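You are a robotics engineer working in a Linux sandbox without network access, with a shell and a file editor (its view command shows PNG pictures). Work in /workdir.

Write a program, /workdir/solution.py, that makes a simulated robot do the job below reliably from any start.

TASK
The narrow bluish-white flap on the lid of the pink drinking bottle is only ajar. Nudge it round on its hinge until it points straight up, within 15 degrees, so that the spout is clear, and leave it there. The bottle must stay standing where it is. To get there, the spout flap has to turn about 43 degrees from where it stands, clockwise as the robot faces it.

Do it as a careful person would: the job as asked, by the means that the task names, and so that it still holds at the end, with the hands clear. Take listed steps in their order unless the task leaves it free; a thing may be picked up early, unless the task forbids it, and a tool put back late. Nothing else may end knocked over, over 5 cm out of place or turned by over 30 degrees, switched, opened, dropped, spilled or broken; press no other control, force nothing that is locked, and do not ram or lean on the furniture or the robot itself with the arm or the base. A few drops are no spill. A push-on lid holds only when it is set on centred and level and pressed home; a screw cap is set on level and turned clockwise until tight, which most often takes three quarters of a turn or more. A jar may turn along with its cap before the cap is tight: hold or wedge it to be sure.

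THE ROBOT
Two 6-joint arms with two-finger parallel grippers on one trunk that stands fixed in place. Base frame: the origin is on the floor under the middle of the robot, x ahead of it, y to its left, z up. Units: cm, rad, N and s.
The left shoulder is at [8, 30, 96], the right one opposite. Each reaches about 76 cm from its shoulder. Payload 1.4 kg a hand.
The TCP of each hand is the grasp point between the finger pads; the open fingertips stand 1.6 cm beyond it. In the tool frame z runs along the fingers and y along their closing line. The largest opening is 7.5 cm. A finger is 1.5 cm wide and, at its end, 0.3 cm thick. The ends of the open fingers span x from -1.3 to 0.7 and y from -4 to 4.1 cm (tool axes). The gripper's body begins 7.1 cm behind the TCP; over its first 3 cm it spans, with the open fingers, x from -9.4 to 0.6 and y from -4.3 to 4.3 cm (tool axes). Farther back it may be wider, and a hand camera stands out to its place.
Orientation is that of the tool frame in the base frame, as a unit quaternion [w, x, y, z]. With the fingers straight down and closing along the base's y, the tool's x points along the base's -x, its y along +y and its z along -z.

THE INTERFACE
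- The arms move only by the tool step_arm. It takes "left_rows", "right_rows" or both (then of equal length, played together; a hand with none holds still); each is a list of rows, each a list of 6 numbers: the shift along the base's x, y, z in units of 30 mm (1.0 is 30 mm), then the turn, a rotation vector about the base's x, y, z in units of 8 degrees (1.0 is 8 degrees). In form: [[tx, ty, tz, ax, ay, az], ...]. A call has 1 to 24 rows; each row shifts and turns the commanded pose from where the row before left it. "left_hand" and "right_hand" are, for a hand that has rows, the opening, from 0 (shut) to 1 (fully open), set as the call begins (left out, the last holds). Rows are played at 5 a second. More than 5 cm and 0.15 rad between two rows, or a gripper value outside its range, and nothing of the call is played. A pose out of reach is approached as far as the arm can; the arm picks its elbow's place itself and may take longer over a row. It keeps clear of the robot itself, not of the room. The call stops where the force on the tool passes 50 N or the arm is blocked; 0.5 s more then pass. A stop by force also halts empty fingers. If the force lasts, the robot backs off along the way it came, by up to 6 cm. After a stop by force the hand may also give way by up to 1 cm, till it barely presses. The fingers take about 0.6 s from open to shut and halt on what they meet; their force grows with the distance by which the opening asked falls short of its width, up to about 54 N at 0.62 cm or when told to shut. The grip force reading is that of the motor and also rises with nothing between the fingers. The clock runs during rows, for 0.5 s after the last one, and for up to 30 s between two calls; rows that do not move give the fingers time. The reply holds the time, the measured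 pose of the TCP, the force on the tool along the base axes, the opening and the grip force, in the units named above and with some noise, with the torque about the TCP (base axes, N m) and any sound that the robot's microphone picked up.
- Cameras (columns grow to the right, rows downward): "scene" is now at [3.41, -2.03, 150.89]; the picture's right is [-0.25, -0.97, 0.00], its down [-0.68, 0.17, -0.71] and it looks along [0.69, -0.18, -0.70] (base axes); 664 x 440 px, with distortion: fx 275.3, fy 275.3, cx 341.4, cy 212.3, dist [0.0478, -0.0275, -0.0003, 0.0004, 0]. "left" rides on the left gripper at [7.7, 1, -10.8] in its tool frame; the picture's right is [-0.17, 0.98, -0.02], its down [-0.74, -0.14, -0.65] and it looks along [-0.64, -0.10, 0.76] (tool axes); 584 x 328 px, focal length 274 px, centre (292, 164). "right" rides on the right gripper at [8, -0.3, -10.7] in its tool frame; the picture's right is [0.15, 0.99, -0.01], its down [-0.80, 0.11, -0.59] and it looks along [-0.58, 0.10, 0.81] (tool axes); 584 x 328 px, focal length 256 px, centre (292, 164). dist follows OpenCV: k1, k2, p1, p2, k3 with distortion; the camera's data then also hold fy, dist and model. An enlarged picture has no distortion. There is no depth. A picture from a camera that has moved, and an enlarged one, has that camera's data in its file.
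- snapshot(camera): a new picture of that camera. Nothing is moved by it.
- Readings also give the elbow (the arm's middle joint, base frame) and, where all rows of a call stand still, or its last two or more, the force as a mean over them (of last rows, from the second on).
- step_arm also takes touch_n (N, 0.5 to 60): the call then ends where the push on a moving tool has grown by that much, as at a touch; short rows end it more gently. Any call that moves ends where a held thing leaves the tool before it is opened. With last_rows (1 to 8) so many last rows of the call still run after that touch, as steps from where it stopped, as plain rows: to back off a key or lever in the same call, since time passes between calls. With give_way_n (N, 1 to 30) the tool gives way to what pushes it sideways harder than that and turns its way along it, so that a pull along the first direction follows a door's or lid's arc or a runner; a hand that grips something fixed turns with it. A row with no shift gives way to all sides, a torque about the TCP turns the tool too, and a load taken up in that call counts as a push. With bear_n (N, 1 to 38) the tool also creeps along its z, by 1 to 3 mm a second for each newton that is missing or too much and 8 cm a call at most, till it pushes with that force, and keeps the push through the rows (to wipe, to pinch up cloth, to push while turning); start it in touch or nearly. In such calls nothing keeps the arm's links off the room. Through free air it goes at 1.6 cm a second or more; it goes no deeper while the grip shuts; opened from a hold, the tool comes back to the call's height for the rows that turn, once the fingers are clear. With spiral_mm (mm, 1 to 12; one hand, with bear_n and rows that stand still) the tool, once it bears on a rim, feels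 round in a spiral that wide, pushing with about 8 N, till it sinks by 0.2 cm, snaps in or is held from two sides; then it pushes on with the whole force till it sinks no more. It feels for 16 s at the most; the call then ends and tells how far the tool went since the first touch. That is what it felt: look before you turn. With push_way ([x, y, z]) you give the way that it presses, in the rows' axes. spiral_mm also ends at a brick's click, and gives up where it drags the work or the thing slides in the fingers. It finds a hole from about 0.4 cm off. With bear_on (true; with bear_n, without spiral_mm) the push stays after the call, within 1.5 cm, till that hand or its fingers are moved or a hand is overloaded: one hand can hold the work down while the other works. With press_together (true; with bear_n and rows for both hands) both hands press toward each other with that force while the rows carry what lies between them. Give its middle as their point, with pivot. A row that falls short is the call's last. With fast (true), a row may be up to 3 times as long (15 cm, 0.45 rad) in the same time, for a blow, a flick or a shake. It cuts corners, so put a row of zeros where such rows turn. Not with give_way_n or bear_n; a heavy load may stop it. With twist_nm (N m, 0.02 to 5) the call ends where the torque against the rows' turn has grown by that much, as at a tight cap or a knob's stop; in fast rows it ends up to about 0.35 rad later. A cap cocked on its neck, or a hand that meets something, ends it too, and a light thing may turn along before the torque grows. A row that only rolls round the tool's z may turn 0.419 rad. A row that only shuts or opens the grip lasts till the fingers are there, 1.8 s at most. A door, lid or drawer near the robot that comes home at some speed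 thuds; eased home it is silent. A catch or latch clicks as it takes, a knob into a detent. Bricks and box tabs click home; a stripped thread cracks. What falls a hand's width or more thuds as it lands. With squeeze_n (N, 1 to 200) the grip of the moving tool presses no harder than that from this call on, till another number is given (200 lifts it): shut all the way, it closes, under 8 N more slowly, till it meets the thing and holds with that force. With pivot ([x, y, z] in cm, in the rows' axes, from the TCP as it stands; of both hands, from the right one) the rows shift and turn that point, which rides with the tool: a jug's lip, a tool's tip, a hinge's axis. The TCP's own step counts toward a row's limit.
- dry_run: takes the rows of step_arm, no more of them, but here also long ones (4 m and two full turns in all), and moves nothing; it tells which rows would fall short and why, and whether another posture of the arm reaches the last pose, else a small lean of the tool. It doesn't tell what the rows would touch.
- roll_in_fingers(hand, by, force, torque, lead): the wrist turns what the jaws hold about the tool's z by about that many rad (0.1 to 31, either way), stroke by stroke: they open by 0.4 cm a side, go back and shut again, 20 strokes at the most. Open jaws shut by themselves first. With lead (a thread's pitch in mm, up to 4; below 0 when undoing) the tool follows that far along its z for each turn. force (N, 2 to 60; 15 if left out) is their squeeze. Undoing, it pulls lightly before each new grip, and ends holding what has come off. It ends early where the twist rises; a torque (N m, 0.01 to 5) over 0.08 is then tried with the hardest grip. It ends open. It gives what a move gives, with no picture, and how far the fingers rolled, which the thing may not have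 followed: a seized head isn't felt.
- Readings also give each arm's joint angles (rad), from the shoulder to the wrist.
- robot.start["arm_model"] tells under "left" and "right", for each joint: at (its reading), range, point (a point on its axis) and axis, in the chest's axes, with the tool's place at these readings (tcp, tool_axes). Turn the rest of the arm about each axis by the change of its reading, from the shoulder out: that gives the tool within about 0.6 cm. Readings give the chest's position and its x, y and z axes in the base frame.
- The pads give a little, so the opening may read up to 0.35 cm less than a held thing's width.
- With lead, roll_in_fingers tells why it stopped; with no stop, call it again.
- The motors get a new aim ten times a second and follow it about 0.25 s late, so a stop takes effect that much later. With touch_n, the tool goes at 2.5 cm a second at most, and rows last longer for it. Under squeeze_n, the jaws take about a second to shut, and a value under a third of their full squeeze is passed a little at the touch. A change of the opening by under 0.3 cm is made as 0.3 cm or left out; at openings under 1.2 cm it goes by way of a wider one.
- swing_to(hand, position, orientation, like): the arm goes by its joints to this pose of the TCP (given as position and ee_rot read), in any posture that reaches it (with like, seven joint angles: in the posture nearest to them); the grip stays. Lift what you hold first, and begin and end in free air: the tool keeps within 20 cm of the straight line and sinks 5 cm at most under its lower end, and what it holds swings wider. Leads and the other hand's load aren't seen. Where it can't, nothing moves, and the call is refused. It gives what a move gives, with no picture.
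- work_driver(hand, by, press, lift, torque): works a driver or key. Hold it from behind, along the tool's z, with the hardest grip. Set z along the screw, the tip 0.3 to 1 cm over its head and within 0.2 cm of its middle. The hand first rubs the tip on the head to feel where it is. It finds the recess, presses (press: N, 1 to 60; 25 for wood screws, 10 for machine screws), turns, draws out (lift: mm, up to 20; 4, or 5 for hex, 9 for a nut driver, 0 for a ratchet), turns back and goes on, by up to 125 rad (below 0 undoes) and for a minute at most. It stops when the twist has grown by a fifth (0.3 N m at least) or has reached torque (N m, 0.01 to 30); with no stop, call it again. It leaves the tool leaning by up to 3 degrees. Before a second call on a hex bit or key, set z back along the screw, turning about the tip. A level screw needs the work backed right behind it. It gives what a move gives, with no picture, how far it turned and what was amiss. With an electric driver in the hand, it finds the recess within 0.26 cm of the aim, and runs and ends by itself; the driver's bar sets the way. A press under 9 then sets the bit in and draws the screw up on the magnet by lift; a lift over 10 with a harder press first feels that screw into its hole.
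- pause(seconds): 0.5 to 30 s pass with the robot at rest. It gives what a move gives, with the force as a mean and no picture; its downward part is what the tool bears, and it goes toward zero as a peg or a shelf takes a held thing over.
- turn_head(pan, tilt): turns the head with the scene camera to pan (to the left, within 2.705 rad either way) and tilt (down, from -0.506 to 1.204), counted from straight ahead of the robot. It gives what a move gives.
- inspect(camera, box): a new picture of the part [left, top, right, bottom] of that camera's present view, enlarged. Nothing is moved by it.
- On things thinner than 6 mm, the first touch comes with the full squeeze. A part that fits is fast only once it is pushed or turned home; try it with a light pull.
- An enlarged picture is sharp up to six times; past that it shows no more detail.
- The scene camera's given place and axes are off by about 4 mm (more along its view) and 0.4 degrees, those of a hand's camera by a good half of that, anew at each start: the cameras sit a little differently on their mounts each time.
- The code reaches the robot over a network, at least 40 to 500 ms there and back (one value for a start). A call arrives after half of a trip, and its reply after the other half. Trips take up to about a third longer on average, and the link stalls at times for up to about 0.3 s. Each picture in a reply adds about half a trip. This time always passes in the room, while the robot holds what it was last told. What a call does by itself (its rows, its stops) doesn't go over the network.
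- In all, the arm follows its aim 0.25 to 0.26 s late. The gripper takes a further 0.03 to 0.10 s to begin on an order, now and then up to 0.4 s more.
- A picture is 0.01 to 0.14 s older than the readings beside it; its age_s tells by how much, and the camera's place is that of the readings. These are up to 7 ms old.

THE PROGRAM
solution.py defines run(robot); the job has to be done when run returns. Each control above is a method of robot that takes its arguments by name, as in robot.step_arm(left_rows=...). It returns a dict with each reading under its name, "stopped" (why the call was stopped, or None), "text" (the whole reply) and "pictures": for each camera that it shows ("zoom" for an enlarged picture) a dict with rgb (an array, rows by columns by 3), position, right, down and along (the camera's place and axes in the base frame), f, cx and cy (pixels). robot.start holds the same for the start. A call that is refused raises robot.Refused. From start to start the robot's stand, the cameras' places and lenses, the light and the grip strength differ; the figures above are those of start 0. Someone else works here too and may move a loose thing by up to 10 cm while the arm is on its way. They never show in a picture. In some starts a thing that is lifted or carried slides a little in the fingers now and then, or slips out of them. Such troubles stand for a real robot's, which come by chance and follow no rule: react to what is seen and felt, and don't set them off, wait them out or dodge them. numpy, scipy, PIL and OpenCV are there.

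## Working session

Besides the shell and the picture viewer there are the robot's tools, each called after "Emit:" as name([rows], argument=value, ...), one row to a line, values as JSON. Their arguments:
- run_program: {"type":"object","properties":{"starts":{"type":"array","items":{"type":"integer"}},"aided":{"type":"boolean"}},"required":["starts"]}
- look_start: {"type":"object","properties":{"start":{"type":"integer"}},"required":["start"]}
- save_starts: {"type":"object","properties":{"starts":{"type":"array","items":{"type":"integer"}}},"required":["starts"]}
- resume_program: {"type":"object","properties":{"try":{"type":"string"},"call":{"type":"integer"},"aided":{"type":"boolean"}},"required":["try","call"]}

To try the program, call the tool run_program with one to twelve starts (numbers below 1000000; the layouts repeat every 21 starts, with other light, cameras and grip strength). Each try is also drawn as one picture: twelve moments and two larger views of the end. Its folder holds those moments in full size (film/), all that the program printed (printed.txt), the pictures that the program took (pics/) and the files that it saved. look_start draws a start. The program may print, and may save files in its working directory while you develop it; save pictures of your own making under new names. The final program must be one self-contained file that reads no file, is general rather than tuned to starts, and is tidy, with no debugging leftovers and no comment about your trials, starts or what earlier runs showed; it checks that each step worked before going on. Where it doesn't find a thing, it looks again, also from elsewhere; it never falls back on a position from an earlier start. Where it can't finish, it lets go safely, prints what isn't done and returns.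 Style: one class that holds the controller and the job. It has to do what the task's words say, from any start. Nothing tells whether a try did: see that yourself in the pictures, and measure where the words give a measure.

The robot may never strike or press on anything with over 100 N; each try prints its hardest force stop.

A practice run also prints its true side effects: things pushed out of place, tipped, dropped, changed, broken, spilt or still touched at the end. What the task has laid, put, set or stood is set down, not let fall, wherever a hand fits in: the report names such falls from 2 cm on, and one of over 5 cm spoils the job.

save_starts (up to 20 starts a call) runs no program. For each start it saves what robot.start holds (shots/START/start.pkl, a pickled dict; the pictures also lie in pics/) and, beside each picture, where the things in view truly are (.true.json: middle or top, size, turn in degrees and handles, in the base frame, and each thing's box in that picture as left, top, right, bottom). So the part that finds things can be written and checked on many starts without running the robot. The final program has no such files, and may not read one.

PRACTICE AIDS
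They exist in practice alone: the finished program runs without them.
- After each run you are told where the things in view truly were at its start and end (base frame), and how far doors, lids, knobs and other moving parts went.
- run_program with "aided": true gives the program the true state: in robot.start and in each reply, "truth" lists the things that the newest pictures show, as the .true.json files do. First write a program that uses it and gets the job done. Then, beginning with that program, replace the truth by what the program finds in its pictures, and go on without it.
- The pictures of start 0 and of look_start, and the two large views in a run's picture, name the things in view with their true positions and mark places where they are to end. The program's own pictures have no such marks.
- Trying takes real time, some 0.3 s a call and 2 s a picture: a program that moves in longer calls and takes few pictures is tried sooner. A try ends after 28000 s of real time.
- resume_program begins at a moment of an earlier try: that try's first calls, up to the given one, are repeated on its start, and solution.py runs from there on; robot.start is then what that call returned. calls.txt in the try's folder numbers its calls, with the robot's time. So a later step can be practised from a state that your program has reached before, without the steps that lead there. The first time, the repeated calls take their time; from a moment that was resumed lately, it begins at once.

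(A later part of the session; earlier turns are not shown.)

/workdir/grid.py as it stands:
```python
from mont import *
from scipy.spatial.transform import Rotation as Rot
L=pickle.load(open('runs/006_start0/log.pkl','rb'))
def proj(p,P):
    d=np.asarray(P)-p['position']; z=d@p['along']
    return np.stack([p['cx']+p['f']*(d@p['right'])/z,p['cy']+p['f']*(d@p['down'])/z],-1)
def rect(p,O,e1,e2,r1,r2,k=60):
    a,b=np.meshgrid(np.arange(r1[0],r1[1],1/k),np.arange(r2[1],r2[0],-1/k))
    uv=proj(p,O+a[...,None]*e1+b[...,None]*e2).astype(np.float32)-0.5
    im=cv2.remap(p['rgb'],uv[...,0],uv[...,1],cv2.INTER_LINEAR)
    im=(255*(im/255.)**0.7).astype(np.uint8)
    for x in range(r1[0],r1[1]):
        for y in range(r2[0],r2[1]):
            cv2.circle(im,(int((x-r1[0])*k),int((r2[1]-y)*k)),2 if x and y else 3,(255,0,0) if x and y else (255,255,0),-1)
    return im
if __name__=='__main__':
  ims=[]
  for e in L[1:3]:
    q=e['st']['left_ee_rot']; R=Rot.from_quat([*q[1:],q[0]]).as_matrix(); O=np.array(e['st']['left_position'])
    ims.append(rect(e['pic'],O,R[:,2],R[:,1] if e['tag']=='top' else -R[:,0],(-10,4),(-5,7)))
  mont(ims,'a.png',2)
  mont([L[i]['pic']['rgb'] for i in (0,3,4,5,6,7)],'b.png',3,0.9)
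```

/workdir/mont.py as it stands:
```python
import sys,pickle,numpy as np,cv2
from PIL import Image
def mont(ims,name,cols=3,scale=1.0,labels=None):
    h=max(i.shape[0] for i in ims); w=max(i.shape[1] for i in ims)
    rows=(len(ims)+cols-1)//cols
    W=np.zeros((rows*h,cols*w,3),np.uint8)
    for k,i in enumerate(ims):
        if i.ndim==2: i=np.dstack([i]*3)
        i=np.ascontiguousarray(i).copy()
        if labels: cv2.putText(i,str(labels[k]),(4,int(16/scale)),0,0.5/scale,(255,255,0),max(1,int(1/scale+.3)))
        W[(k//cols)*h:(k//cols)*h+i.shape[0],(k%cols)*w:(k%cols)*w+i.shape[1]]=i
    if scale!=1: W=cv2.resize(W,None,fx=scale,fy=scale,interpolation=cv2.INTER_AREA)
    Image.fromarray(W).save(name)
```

Emit:
run_program(starts=[6,11,3], aided=true)

```text
start 6: the program ran to its end; ended at 37 s after 30 calls; force stops 0; side effects: bottle was pushed out of place; picture: runs/007_start6/film.png
truly, at the start (base frame, cm): spout flap middle [76.6, -3.9, 102.6], turned to 40.0 degrees (shut 0.0, open 130.0); price label middle [50.2, 35.1, 79.2], turned 22.0 degrees; caution label middle [48.7, 38.8, 79.2], turned 22.0 degrees; price label middle [54.7, 36.9, 79.2], turned 22.0 degrees; label backing card middle [54.0, 38.7, 79.2], turned 22.0 degrees; misprinted price label middle [59.2, 38.7, 79.2], turned 22.0 degrees; brown pine cone middle [55.0, 53.8, 81.0], turned 177.0 degrees; twine ball middle [55.1, 62.0, 81.1], turned -3.0 degrees; birch log middle [59.2, 59.9, 81.1], turned -3.0 degrees; boxwood sprig middle [63.4, 56.9, 81.0], turned 87.0 degrees; birch log middle [61.7, 60.0, 81.1], turned -3.0 degrees; part-filled gift tray middle [63.8, 58.8, 81.3], turned -3.0 degrees; brown pine cone middle [60.5, 64.0, 81.0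], turned 77.0 degrees; pink wrist strap middle [77.3, -9.0, 88.1], its own corners [[76.4, -8.7, 95.5], [78.0, -8.6, 95.5], [77.9, -8.0, 95.3], [76.4, -8.2, 95.3]], 18% lying open
truly, at the end (base frame, cm): spout flap middle [76.7, -6.8, 103.6], turned to 71.8 degrees (shut 0.0, open 130.0); pink bottle lid middle [75.6, -5.4, 90.5], turned 38.0 degrees; pink drinking bottle middle [75.6, -5.4, 88.7], turned 38.0 degrees; pink wrist strap middle [79.4, -8.9, 88.1], its own corners [[78.5, -9.2, 95.5], [79.6, -8.0, 95.5], [79.2, -7.7, 95.3], [78.1, -8.8, 95.3]], 19% lying open; price label middle [50.2, 35.1, 79.2], turned 22.0 degrees; caution label middle [48.7, 38.8, 79.2], turned 22.0 degrees; price label middle [54.7, 36.9, 79.2], turned 22.0 degrees; label backing card middle [54.0, 38.7, 79.2], turned 22.0 degrees; misprinted price label middle [59.2, 38.7, 79.2], turned 22.0 degrees; brown pine cone middle [55.0, 53.8, 81.0], turned 177.0 degrees; yellow sticker sheet middle [92.6, -2.2, 79.3], its own corners [[78.4, -14.8, 79.1], [109.5, -10.8, 79.5], [106.7, 10.5, 79.5], [75.6, 6.4, 79.1]], 100% lying open; twine ball middle [55.1, 62.0, 81.1], turned -3.0 degrees; birch log middle [59.2, 59.9, 81.1], turned -3.0 degrees; boxwood sprig middle [63.4, 56.9, 81.0], turned 87.0 degrees; birch log middle [61.7, 60.0, 81.1], turned -3.0 degrees
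truly, parts that move: spout flap turns from 0 (shut) to 130 (open) degrees: 40 at the start, 40 to 71.8 on the way, 71.8 at the end
right [32.5  0.  50.3]
goal 90

start 11: the program ran to its end; ended at 31 s after 30 calls; force stops 0; side effects: none; picture: runs/007_start11/film.png
truly, at the start (base frame, cm): spout flap middle [56.7, -52.5, 101.5], turned to 43.5 degrees (shut 0.0, open 130.0); pink drinking bottle middle [56.8, -52.5, 87.6], turned -39.0 degrees; price label middle [62.6, -15.1, 78.2], turned 12.0 degrees; pink bottle lid middle [56.8, -52.5, 89.4], turned -39.0 degrees; pink wrist strap middle [54.3, -56.9, 87.0], its own corners [[53.8, -56.1, 94.3], [55.1, -56.9, 94.4], [55.4, -56.5, 94.1], [54.0, -55.7, 94.1]], 18% lying open; caution label middle [61.8, -11.2, 78.2], turned 12.0 degrees; price label middle [67.3, -14.1, 78.2], turned 12.0 degrees; label backing card middle [66.9, -12.1, 78.1], turned 12.0 degrees; caution label middle [66.5, -10.2, 78.2], turned 12.0 degrees; misprinted price label middle [72.0, -13.0, 78.2], turned 12.0 degrees; caution label middle [71.2, -9.2, 78.2], turned 12.0 degrees; brown pine cone middle [75.3, 5.8, 80.0], turned 127.0 degrees; yellow sticker sheet middle [70.5, -60.5, 78.2], its own corners [[51.8, -62.2, 78.1], [78.8, -77.4, 78.5], [89.2, -58.8, 78.5], [62.1, -43.7, 78.1]], 100% lying open
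truly, at the end (base frame, cm): spout flap middle [55.2, -54.3, 102.5], turned to 80.5 degrees (shut 0.0, open 130.0); pink bottle lid middle [56.8, -52.5, 89.4], turned -39.0 degrees; pink drinking bottle middle [56.8, -52.5, 87.6], turned -39.0 degrees; pink wrist strap middle [54.3, -56.8, 87.0], its own corners [[53.7, -56.1, 94.3], [55.1, -56.9, 94.4], [55.4, -56.4, 94.1], [54.0, -55.6, 94.1]], 17% lying open; price label middle [62.6, -15.1, 78.2], turned 12.0 degrees; yellow sticker sheet middle [70.5, -60.5, 78.2], its own corners [[51.8, -62.2, 78.1], [78.8, -77.4, 78.5], [89.2, -58.8, 78.5], [62.1, -43.7, 78.1]], 100% lying open; caution label middle [61.8, -11.2, 78.2], turned 12.0 degrees
truly, parts that move: spout flap turns from 0 (shut) to 130 (open) degrees: 43.5 at the start, 43.5 to 80.5 on the way, 80.5 at the end
right [  0.1 -12.   36.2]
goal 90

start 3: the program ran to its end; ended at 36 s after 30 calls; force stops 0; side effects: none; picture: runs/007_start3/film.png
truly, at the start (base frame, cm): spout flap middle [76.5, -7.6, 104.6], turned to 40.0 degrees (shut 0.0, open 130.0); brown pine cone middle [32.3, -44.6, 82.7], turned 50.0 degrees; white bauble middle [35.9, -47.5, 83.1], turned 50.0 degrees; round clear sticker middle [57.6, -24.7, 81.0], turned -131.0 degrees; twine ball middle [38.9, -49.6, 82.8], turned -130.0 degrees; small yellow backing sheet middle [58.5, -37.1, 80.8], its own corners [[63.9, -19.2, 80.8], [39.9, -40.0, 80.8], [53.0, -55.1, 80.8], [77.1, -34.3, 80.8]], 100% lying open; round clear sticker middle [60.6, -26.5, 81.0], turned -131.0 degrees; round clear sticker middle [62.6, -23.3, 81.0], turned -131.0 degrees; bare yellow backing sheet middle [64.2, -25.1, 80.9], its own corners [[57.9,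 -6.9, 80.7], [49.5, -37.6, 80.9], [70.5, -43.3, 80.9], [78.9, -12.6, 80.8]], 100% lying open; bare yellow backing sheet middle [65.2, -27.2, 80.9], its own corners [[61.6, -8.2, 80.8], [48.8, -37.3, 80.9], [68.7, -46.1, 80.9], [81.6, -17.0, 80.8]], 100% lying open; clear lid middle [31.0, -54.8, 83.3], turned -130.0 degrees; bare yellow backing sheet middle [65.5, -27.5, 80.8], its own corners [[63.8, -8.3, 80.8], [48.2, -36.0, 80.8], [67.2, -46.7, 80.9], [82.8, -18.9, 80.8]], 100% lying open; lidded gift tray middle [31.0, -54.8, 82.9], turned -130.0 degrees; bare yellow backing sheet middle [66.1, -28.2, 80.8], its own corners [[67.2, -9.0, 80.8], [47.8, -34.2, 80.8], [65.0, -47.5, 80.8], [84.4, -22.3, 80.8]], 100% lying open; brown pine cone middle [50.9, -56.7, 82.7], turned 53.0 degrees; yellow sticker sheet middle [67.8, -21.4, 80.9], its own corners [[66.7, -2.2, 80.8], [50.3, -29.5, 81.2], [68.9, -40.7, 81.1], [85.3, -13.4, 80.8]], 100% lying open
truly, at the end (base frame, cm): spout flap middle [73.5, -5.1, 105.6], turned to 101.0 degrees (shut 0.0, open 130.0); pink bottle lid middle [76.4, -7.6, 92.4], turned -131.0 degrees; pink wrist strap middle [72.0, -4.9, 89.9], its own corners [[72.8, -4.4, 97.4], [71.9, -5.8, 97.4], [72.4, -6.1, 97.2], [73.2, -4.7, 97.2]], 17% lying open; pink drinking bottle middle [76.4, -7.7, 90.5], turned -131.0 degrees; yellow sticker sheet middle [67.8, -21.4, 80.9], its own corners [[66.7, -2.2, 80.8], [50.3, -29.5, 81.2], [68.9, -40.7, 81.1], [85.3, -13.4, 80.8]], 100% lying open; bare yellow backing sheet middle [64.2, -25.1, 80.9], its own corners [[57.9, -6.9, 80.7], [49.5, -37.6, 80.9], [70.5, -43.3, 80.9], [78.9, -12.6, 80.8]], 100% lying open; bare yellow backing sheet middle [65.2, -27.2, 80.9], its own corners [[61.6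, -8.2, 80.8], [48.8, -37.3, 80.9], [68.7, -46.1, 80.9], [81.6, -17.0, 80.8]], 100% lying open; bare yellow backing sheet middle [65.5, -27.5, 80.8], its own corners [[63.8, -8.3, 80.8], [48.2, -36.0, 80.8], [67.2, -46.7, 80.9], [82.7, -18.9, 80.8]], 100% lying open; bare yellow backing sheet middle [66.1, -28.2, 80.8], its own corners [[67.2, -9.0, 80.8], [47.8, -34.2, 80.8], [65.0, -47.5, 80.8], [84.4, -22.3, 80.8]], 100% lying open; small yellow backing sheet middle [58.5, -37.1, 80.8], its own corners [[63.9, -19.2, 80.8], [39.9, -40.0, 80.8], [53.0, -55.1, 80.8], [77.1, -34.3, 80.8]], 100% lying open; brown pine cone middle [32.3, -44.6, 82.7], turned 50.0 degrees
truly, parts that move: spout flap turns from 0 (shut) to 130 (open) degrees: 40 at the start, 40 to 101 on the way, 101 at the end
right [41.8  0.  49.9]
goal 100
```

```bash
cd /workdir; tail -n +8 runs/007_start6/log.txt; echo; tail -n +10 runs/007_start11/log.txt | cut -c1-100;  python3 -c "
from mont import *
ims=[];lab=[]
for n in (6,11,3):
    L=pickle.load(open(f'runs/007_start{n}/log.pkl','rb'))
    for e in L:
        if e['tag'] in('far','pre','in','sin','pushed','spushed'): ims.append(e['pic']['rgb']);lab.append(f'{n} '+e['tag'])
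mont(ims[:12],'a.png',3,0.75,lab)
"
```

```text
t 8.8 right cmd [ 52.31 -10.09 105.4 ] err [ 0.03 -0.3   0.29] [ 0.5 -1.5 -0.7] F [-5.3, -3.4, -2.0] None [0.421, 0.12, 0.0, 1.796, 0.077, 1.642, 0.033]
   far[(40.0, [76.5, -6.6, 99.8], [1.0, -0.04, 0.01])]
t 12.7 right cmd [ 64.55  -6.29 102.94] err [-0.28  0.36 -0.27] [-0.4  0.9 -0.6] F [-5.5, -2.9, 2.8] None [0.442, 0.639, 0.0, 1.765, -0.815, 1.496, -1.569]
t 14.4 right cmd [ 68.87  -3.77 102.94] err [ 0.04 -0.13  0.66] [ 0.4 -1.3 -0.1] F [-7.6, -3.6, 1.1] None [0.435, 0.806, 0.0, 1.463, -0.719, 1.478, -1.574]
   pre[(40.0, [76.5, -6.6, 99.8], [1.0, -0.04, 0.01])]
   prez[(40.0, [76.5, -6.6, 99.8], [1.0, -0.04, 0.01])]
t 16.6 right cmd [ 72.32  -1.75 102.94] err [ 0.1  -0.23  0.38] [-0.1 -0.3  0.1] F [-9.1, -5.1, 0.3] None [0.44, 0.965, 0.0, 1.162, -0.56, 1.478, -1.573]
t 18.3 right cmd [ 75.78   0.26 102.94] err [ 0.03 -0.16  1.77] [ 0.7 -2.5  0.2] F [-12.4, -6.6, 0.7] None [0.447, 1.19, 0.0, 0.707, -0.372, 1.485, -1.576]
   in[(40.0, [78.2, -4.7, 100.2], [0.96, -0.25, -0.09])]
   sin[(40.0, [78.2, -4.7, 100.2], [0.96, -0.25, -0.09])]
t 20.8 right cmd [ 75.71  -1.34 103.54] err [-0.15  1.06  1.01] [ 0.9 -2.4  0. ] F [7.1, 4.8, 1.9] None [0.443, 1.162, 0.0, 0.77, -0.407, 1.484, -1.574]
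t 22.6 right cmd [ 75.68  -2.28 104.57] err [ 0.14  0.08 -0.18] [-0.3 -0.1  0.1] F [7.8, 3.9, 2.9] None [0.41, 1.11, 0.0, 0.833, -0.37, 1.45, -1.576]
t 24.3 right cmd [ 75.63  -3.45 105.39] err [ 0.04 -0.12 -1.02] [-0.8  1.3  0.1] F [12.3, 6.0, 0.9] None [0.391, 1.063, 0.0, 0.899, -0.367, 1.431, -1.574]
t 26.2 right cmd [ 75.57  -4.8  105.93] err [ 0.11 -0.18 -1.6 ] [-0.6  2.4 -0.2] F [10.9, 4.6, 1.7] None [0.368, 1.03, 0.0, 0.948, -0.367, 1.412, -1.566]
t 28.3 right cmd [ 75.52  -6.27 106.15] err [ 0.07 -0.06 -1.91] [-0.5  2.6 -0.1] F [8.5, 3.2, -1.1] None [0.346, 1.0, 0.0, 1.005, -0.389, 1.389, -1.564]
   pushed[(45.2, [77.9, -8.1, 99.8], [0.95, 0.31, -0.04])]
   spushed[(48.1, [78.1, -7.7, 99.8], [0.83, 0.55, -0.03])]
t 30.7 right cmd [ 75.59  -4.47 106.15] err [-0.19 -0.53  0.8 ] [ 0.3 -0.1 -0.1] F [-7.2, -2.8, -0.9] None [0.37, 1.002, 0.0, 0.946, -0.382, 1.414, -1.566]
t 32.6 right cmd [ 67.81  -9.01 106.15] err [ 0.31  0.39 -0.95] [-0.   0.9 -0.3] F [7.7, 2.3, -0.3] None [0.356, 0.674, 0.0, 1.592, -0.681, 1.405, -1.566]
   post[(71.8, [77.2, -7.5, 99.8], [0.79, 0.62, 0.0])]
t 36.4 right cmd [ 56.54 -10.29 102.36] err [-0.31 -0.15 -0.02] [-1.7  0.2 -0.6] F [0.3, 1.1, -2.5] None [0.387, 0.288, 0.0, 1.693, 0.052, 1.623, -0.003]
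   far1[(71.8, [77.2, -7.5, 99.8], [0.79, 0.62, 0.0])]
   s1[(71.8, [77.2, -7.5, 99.8], [0.79, 0.62, 0.0])]
t 10.2 right cmd [ 48.73 -40.45 102.31] err [-0.19 -0.38  0.38] [ 0.6 -0.3  0.1] F [-1.1, 0.2, 0.7] 
t 11.8 right cmd [ 52.62 -43.59 102.31] err [-0.05  0.26  0.06] [-0.4 -0.3 -0.5] F [-4.8, 0.7, 1.2] 
   pre[(43.5, [55.1, -54.5, 98.6], [0.78, -0.63, 0.01])]
   prez[(43.5, [55.1, -54.5, 98.6], [0.78, -0.63, 0.01])]
t 13.6 right cmd [ 55.74 -46.1  102.31] err [ 0.07 -0.01  0.27] [-0.2 -0.9  0.3] F [-5.0, 0.5, 0.0] 
t 15.0 right cmd [ 58.85 -48.61 102.31] err [0.04 0.11 0.06] [ 0.4 -0.  -0. ] F [-9.1, 1.4, -0.2] No
   in[(43.5, [55.1, -54.5, 98.6], [0.78, -0.63, 0.01])]
   sin[(43.5, [55.1, -54.5, 98.6], [0.78, -0.63, 0.01])]
t 17.0 right cmd [ 57.85 -49.85 102.91] err [ 0.49 -0.05 -0.91] [0.2 1.3 0.2] F [4.7, -0.2, -1.0] No
t 19.0 right cmd [ 57.21 -50.65 103.84] err [-0.01 -0.15  0.35] [-0.1 -0.4 -0.3] F [5.5, -0.4, -1.2]
t 20.3 right cmd [ 56.44 -51.59 104.54] err [ 0.01  0.04 -0.13] [-0.2  0.1  0.3] F [5.5, -0.1, 0.0] 
t 21.9 right cmd [ 55.6  -52.63 104.95] err [ 0.04 -0.03  0.12] [ 0.  -0.3  0.1] F [3.2, 0.2, -0.4] 
t 23.5 right cmd [ 54.72 -53.73 105.06] err [-0.08  0.03 -0.15] [0.1 0.3 0.2] F [0.8, 0.4, -0.8] Non
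   pushed[(79.6, [55.1, -54.5, 98.6], [0.78, -0.63, 0.01])]
   spushed[(79.6, [55.1, -54.5, 98.6], [0.78, -0.63, 0.01])]
t 25.1 right cmd [ 55.85 -52.33 105.06] err [-0.48 -0.13  0.72] [-0.4 -0.4  0.1] F [-5.7, 0.9, -1.8]
t 26.9 right cmd [ 48.84 -46.68 105.06] err [ 0.58 -0.11 -0.41] [ 0.1  0.8 -0.2] F [4.3, -0.1, -0.2]
   post[(80.5, [55.1, -54.5, 98.6], [0.78, -0.63, 0.01])]
t 30.2 right cmd [ 37.86 -43.28 100.96] err [-0.05  0.1   0.33] [-0.4 -0.1 -0.4] F [4.2, -0.1, 2.3] 
   far1[(80.5, [55.1, -54.5, 98.6], [0.78, -0.63, 0.01])]
   s1[(80.5, [55.1, -54.5, 98.6], [0.78, -0.63, 0.01])]
```

View /workdir/a.png

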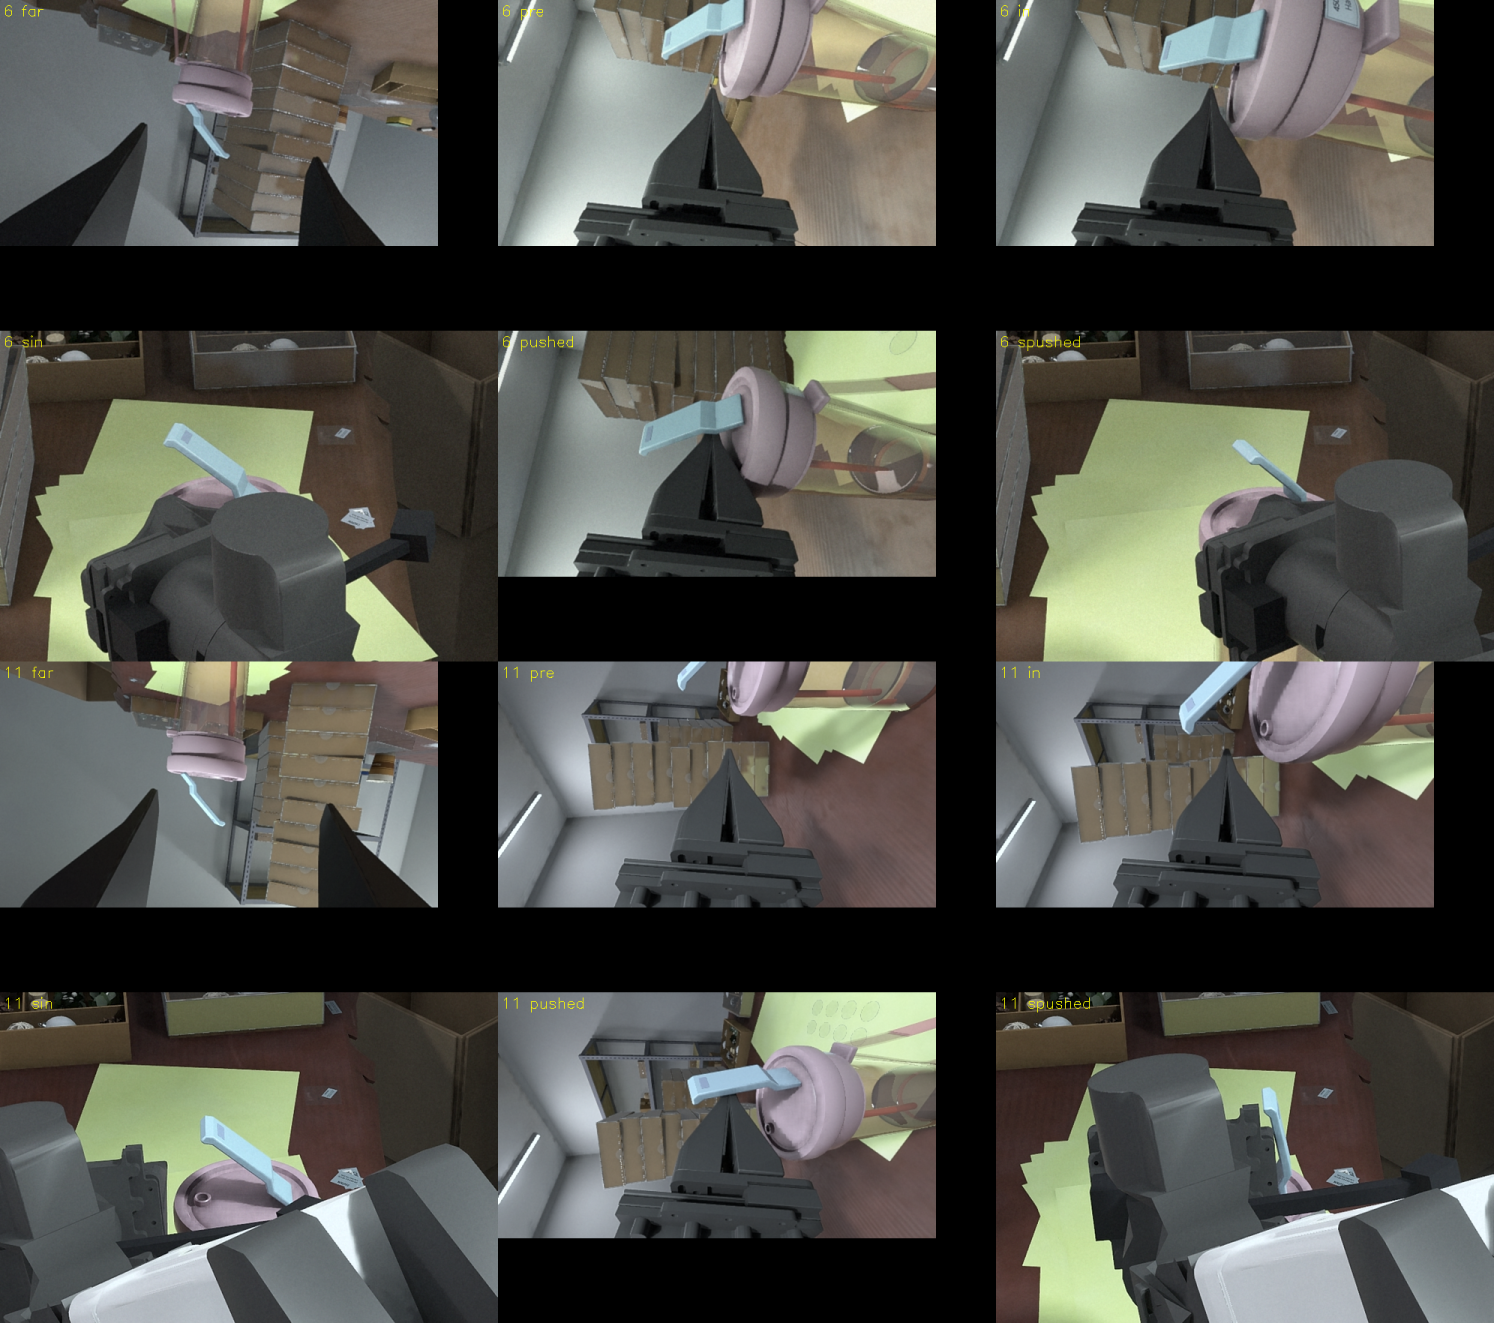

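```bash
cd /workdir; cat > g2.py <<'EOF'
from grid import *
UP=np.array([0,0,1.])
def frame(e):
    f=[t for t in e['truth'] if t['name']=='spout flap'][0]
    ax=np.array(f['axis']);ax[2]=0;ax/=np.linalg.norm(ax);u=np.cross(UP,ax);th=np.radians(f['now'])
    return np.array(f['pivot']),ax,u,u*np.cos(th)+UP*np.sin(th),-u*np.sin(th)+UP*np.cos(th)
ims=[]
p,ax,u,er,en=frame(L[0]); ims.append(rect(L[0]['pic'],p-ax*.85,er,en,(-2,10),(-2,4),70))
p,ax,u,er,en=frame(L[4]); ims.append(rect(L[4]['pic'],p-ax*.85,er,en,(-2,10),(-2,4),70))
M=pickle.load(open('runs/005_start0/log.pkl','rb'))
p,ax,u,er,en=frame(M[12]); ims.append(rect(M[12]['scene'],p-ax*.85,er,en,(-2,10),(-2,4),70))
M=pickle.load(open('runs/007_start11/log.pkl','rb')); e=[e for e in M if e['tag']=='far'][0]
p,ax,u,er,en=frame(e); ims.append(rect(e['pic'],p-ax*.85,er*.965,en*.965,(-2,10),(-2,4),70))
p,ax,u,er,en=frame(L[0]); ims.append(rect(L[7]['pic'],p+u*2.72,u,UP,(-6,6),(-5,2),70))
ims.append(rect(L[0]['pic'],p+u*2.72,-u,ax,(-6,6),(-5,5),50))
mont(ims,'a.png',2)
EOF
python3 g2.py
```

```text
(no output)
```

View /workdir/a.png

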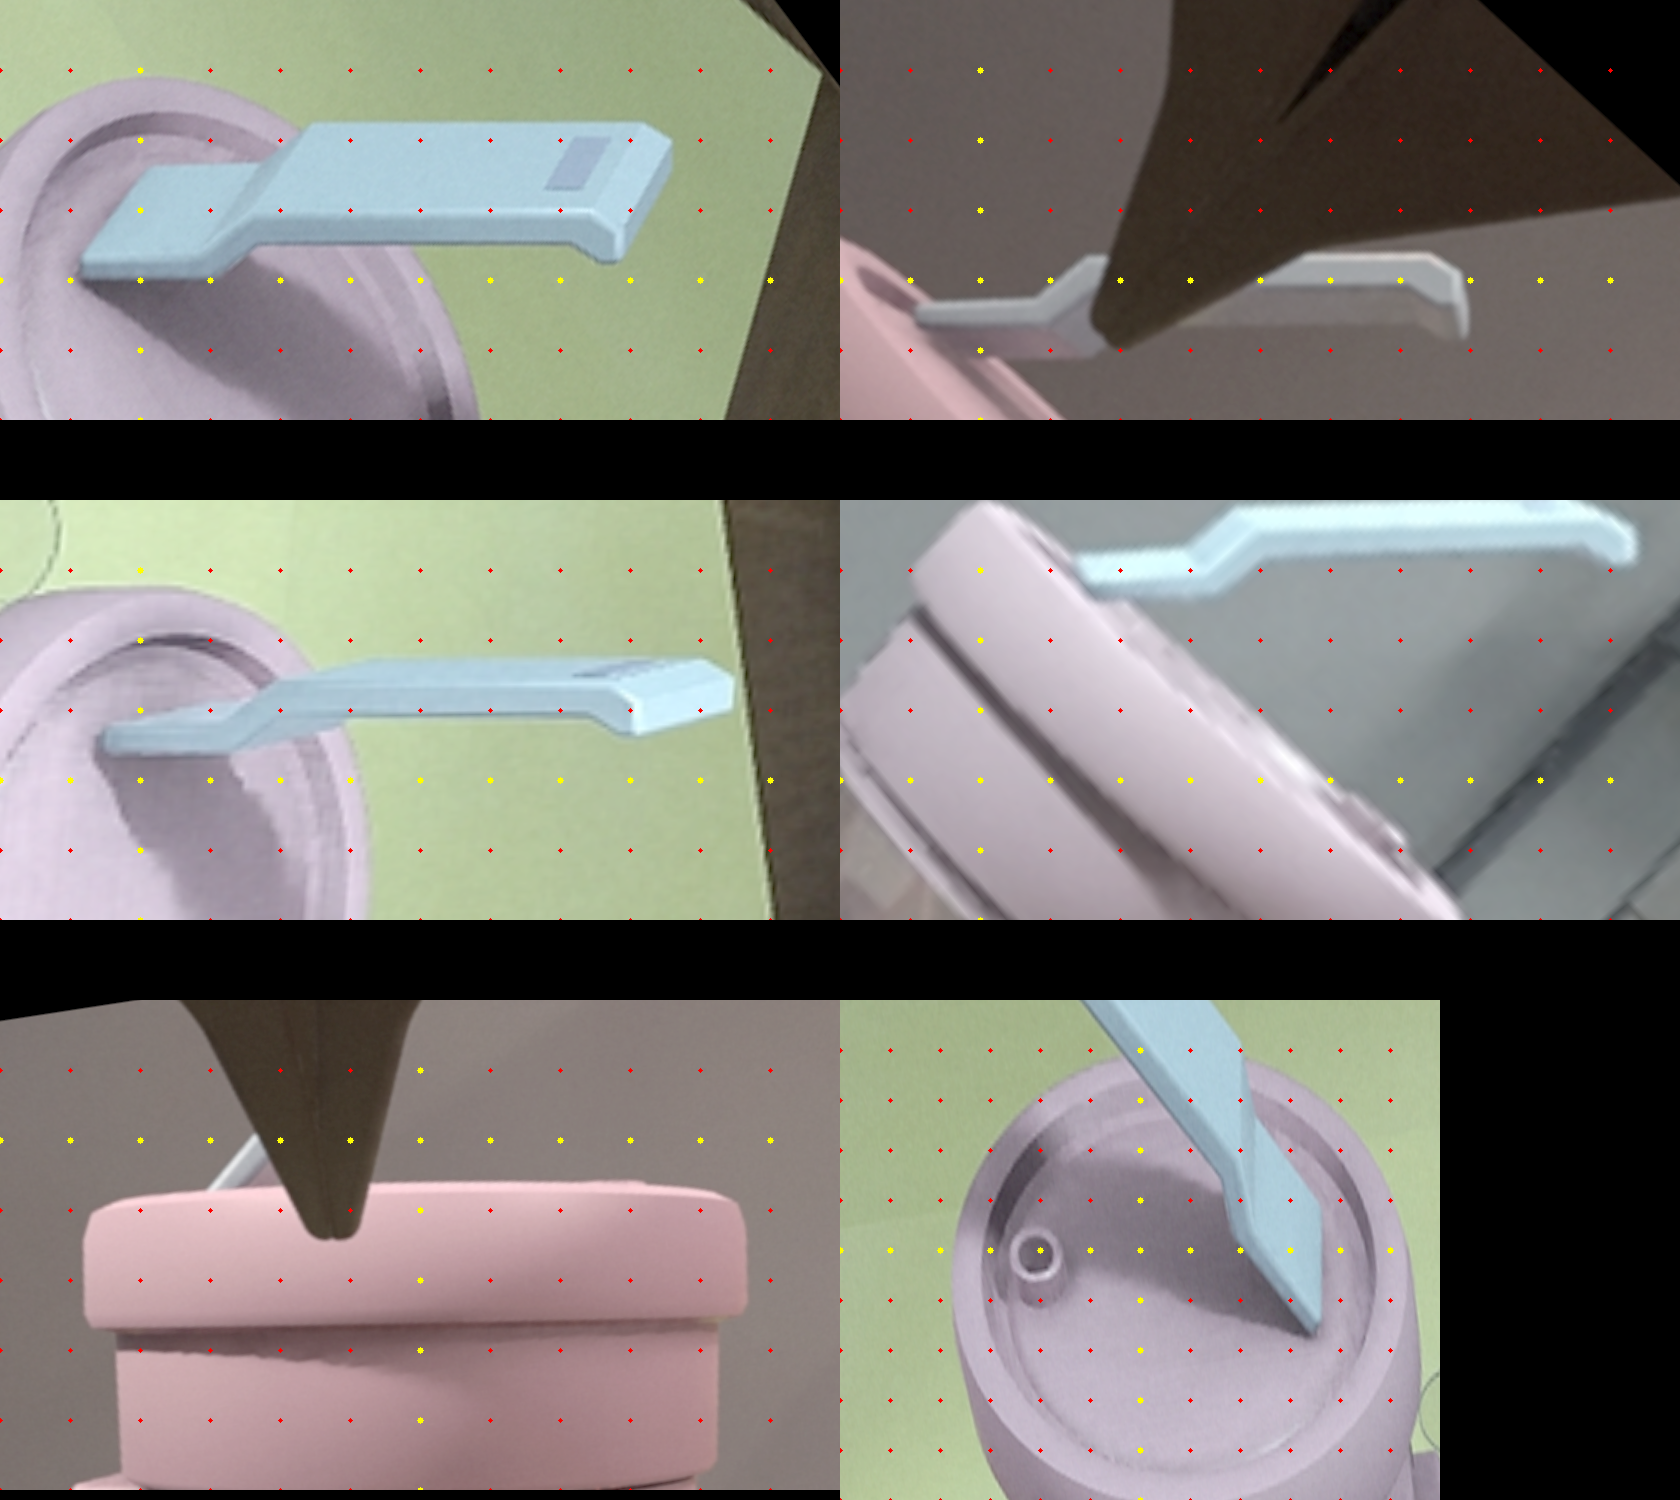

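Emit:
save_starts(starts=[100,101,102,103,104,105,106,107,108,109,110,111,112,113,114,115,117,118,129,136])

```text
shots/100: start.pkl, pics/000_scene.true.json, pics/000_right.true.json, pics/000_left.true.json
shots/101: start.pkl, pics/000_scene.true.json, pics/000_right.true.json, pics/000_left.true.json
shots/102: start.pkl, pics/000_scene.true.json, pics/000_right.true.json, pics/000_left.true.json
shots/103: start.pkl, pics/000_scene.true.json, pics/000_right.true.json, pics/000_left.true.json
shots/104: start.pkl, pics/000_scene.true.json, pics/000_right.true.json, pics/000_left.true.json
shots/105: start.pkl, pics/000_scene.true.json, pics/000_right.true.json, pics/000_left.true.json
shots/106: start.pkl, pics/000_scene.true.json, pics/000_right.true.json, pics/000_left.true.json
shots/107: start.pkl, pics/000_scene.true.json, pics/000_right.true.json, pics/000_left.true.json
shots/108: start.pkl, pics/000_scene.true.json, pics/000_right.true.json, pics/000_left.true.json
shots/109: start.pkl, pics/000_scene.true.json, pics/000_right.true.json, pics/000_left.true.json
shots/110: start.pkl, pics/000_scene.true.json, pics/000_right.true.json, pics/000_left.true.json
shots/111: start.pkl, pics/000_scene.true.json, pics/000_right.true.json, pics/000_left.true.json
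shots/112: start.pkl, pics/000_scene.true.json, pics/000_right.true.json, pics/000_left.true.json
shots/113: start.pkl, pics/000_scene.true.json, pics/000_right.true.json, pics/000_left.true.json
shots/114: start.pkl, pics/000_scene.true.json, pics/000_right.true.json, pics/000_left.true.json
shots/115: start.pkl, pics/000_scene.true.json, pics/000_right.true.json, pics/000_left.true.json
shots/117: start.pkl, pics/000_scene.true.json, pics/000_right.true.json, pics/000_left.true.json
shots/118: start.pkl, pics/000_scene.true.json, pics/000_right.true.json, pics/000_left.true.json
shots/129: start.pkl, pics/000_scene.true.json, pics/000_right.true.json, pics/000_left.true.json
shots/136: start.pkl, pics/000_scene.true.json, pics/000_right.true.json, pics/000_left.true.json
```

Emit:
save_starts(starts=[150,157,171,178,192,199,200,201,202,203,204,205,206,207,208,209,210,211,212,214])

```text
shots/150: start.pkl, pics/000_scene.true.json, pics/000_right.true.json, pics/000_left.true.json
shots/157: start.pkl, pics/000_scene.true.json, pics/000_right.true.json, pics/000_left.true.json
shots/171: start.pkl, pics/000_scene.true.json, pics/000_right.true.json, pics/000_left.true.json
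shots/178: start.pkl, pics/000_scene.true.json, pics/000_right.true.json, pics/000_left.true.json
shots/192: start.pkl, pics/000_scene.true.json, pics/000_right.true.json, pics/000_left.true.json
shots/199: start.pkl, pics/000_scene.true.json, pics/000_right.true.json, pics/000_left.true.json
shots/200: start.pkl, pics/000_scene.true.json, pics/000_right.true.json, pics/000_left.true.json
shots/201: start.pkl, pics/000_scene.true.json, pics/000_right.true.json, pics/000_left.true.json
shots/202: start.pkl, pics/000_scene.true.json, pics/000_right.true.json, pics/000_left.true.json
shots/203: start.pkl, pics/000_scene.true.json, pics/000_right.true.json, pics/000_left.true.json
shots/204: start.pkl, pics/000_scene.true.json, pics/000_right.true.json, pics/000_left.true.json
shots/205: start.pkl, pics/000_scene.true.json, pics/000_right.true.json, pics/000_left.true.json
shots/206: start.pkl, pics/000_scene.true.json, pics/000_right.true.json, pics/000_left.true.json
shots/207: start.pkl, pics/000_scene.true.json, pics/000_right.true.json, pics/000_left.true.json
shots/208: start.pkl, pics/000_scene.true.json, pics/000_right.true.json, pics/000_left.true.json
shots/209: start.pkl, pics/000_scene.true.json, pics/000_right.true.json, pics/000_left.true.json
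shots/210: start.pkl, pics/000_scene.true.json, pics/000_right.true.json, pics/000_left.true.json
shots/211: start.pkl, pics/000_scene.true.json, pics/000_right.true.json, pics/000_left.true.json
shots/212: start.pkl, pics/000_scene.true.json, pics/000_right.true.json, pics/000_left.true.json
shots/214: start.pkl, pics/000_scene.true.json, pics/000_right.true.json, pics/000_left.true.json
```

```bash
cd /workdir; cat > w1.py <<'EOF'
from mont import *
import json,os
ims=[];lab=[]
for i in sorted(map(int,os.listdir('shots'))):
    t=json.load(open(f'shots/{i}/pics/000_scene.true.json'))
    d=pickle.load(open(f'shots/{i}/start.pkl','rb'))
    f=[x for x in t['things'] if x['name']=='spout flap'][0]
    b=f['box']; cx=(b[0]+b[2])//2; cy=b[3]
    ims.append(cv2.resize(d['pictures']['scene']['rgb'][cy-35:cy+35,cx-35:cx+35],None,fx=2,fy=2)); lab.append(i)
mont(ims,'a.png',12,1,lab)
EOF
python3 w1.py
```

```text
(no output)
```

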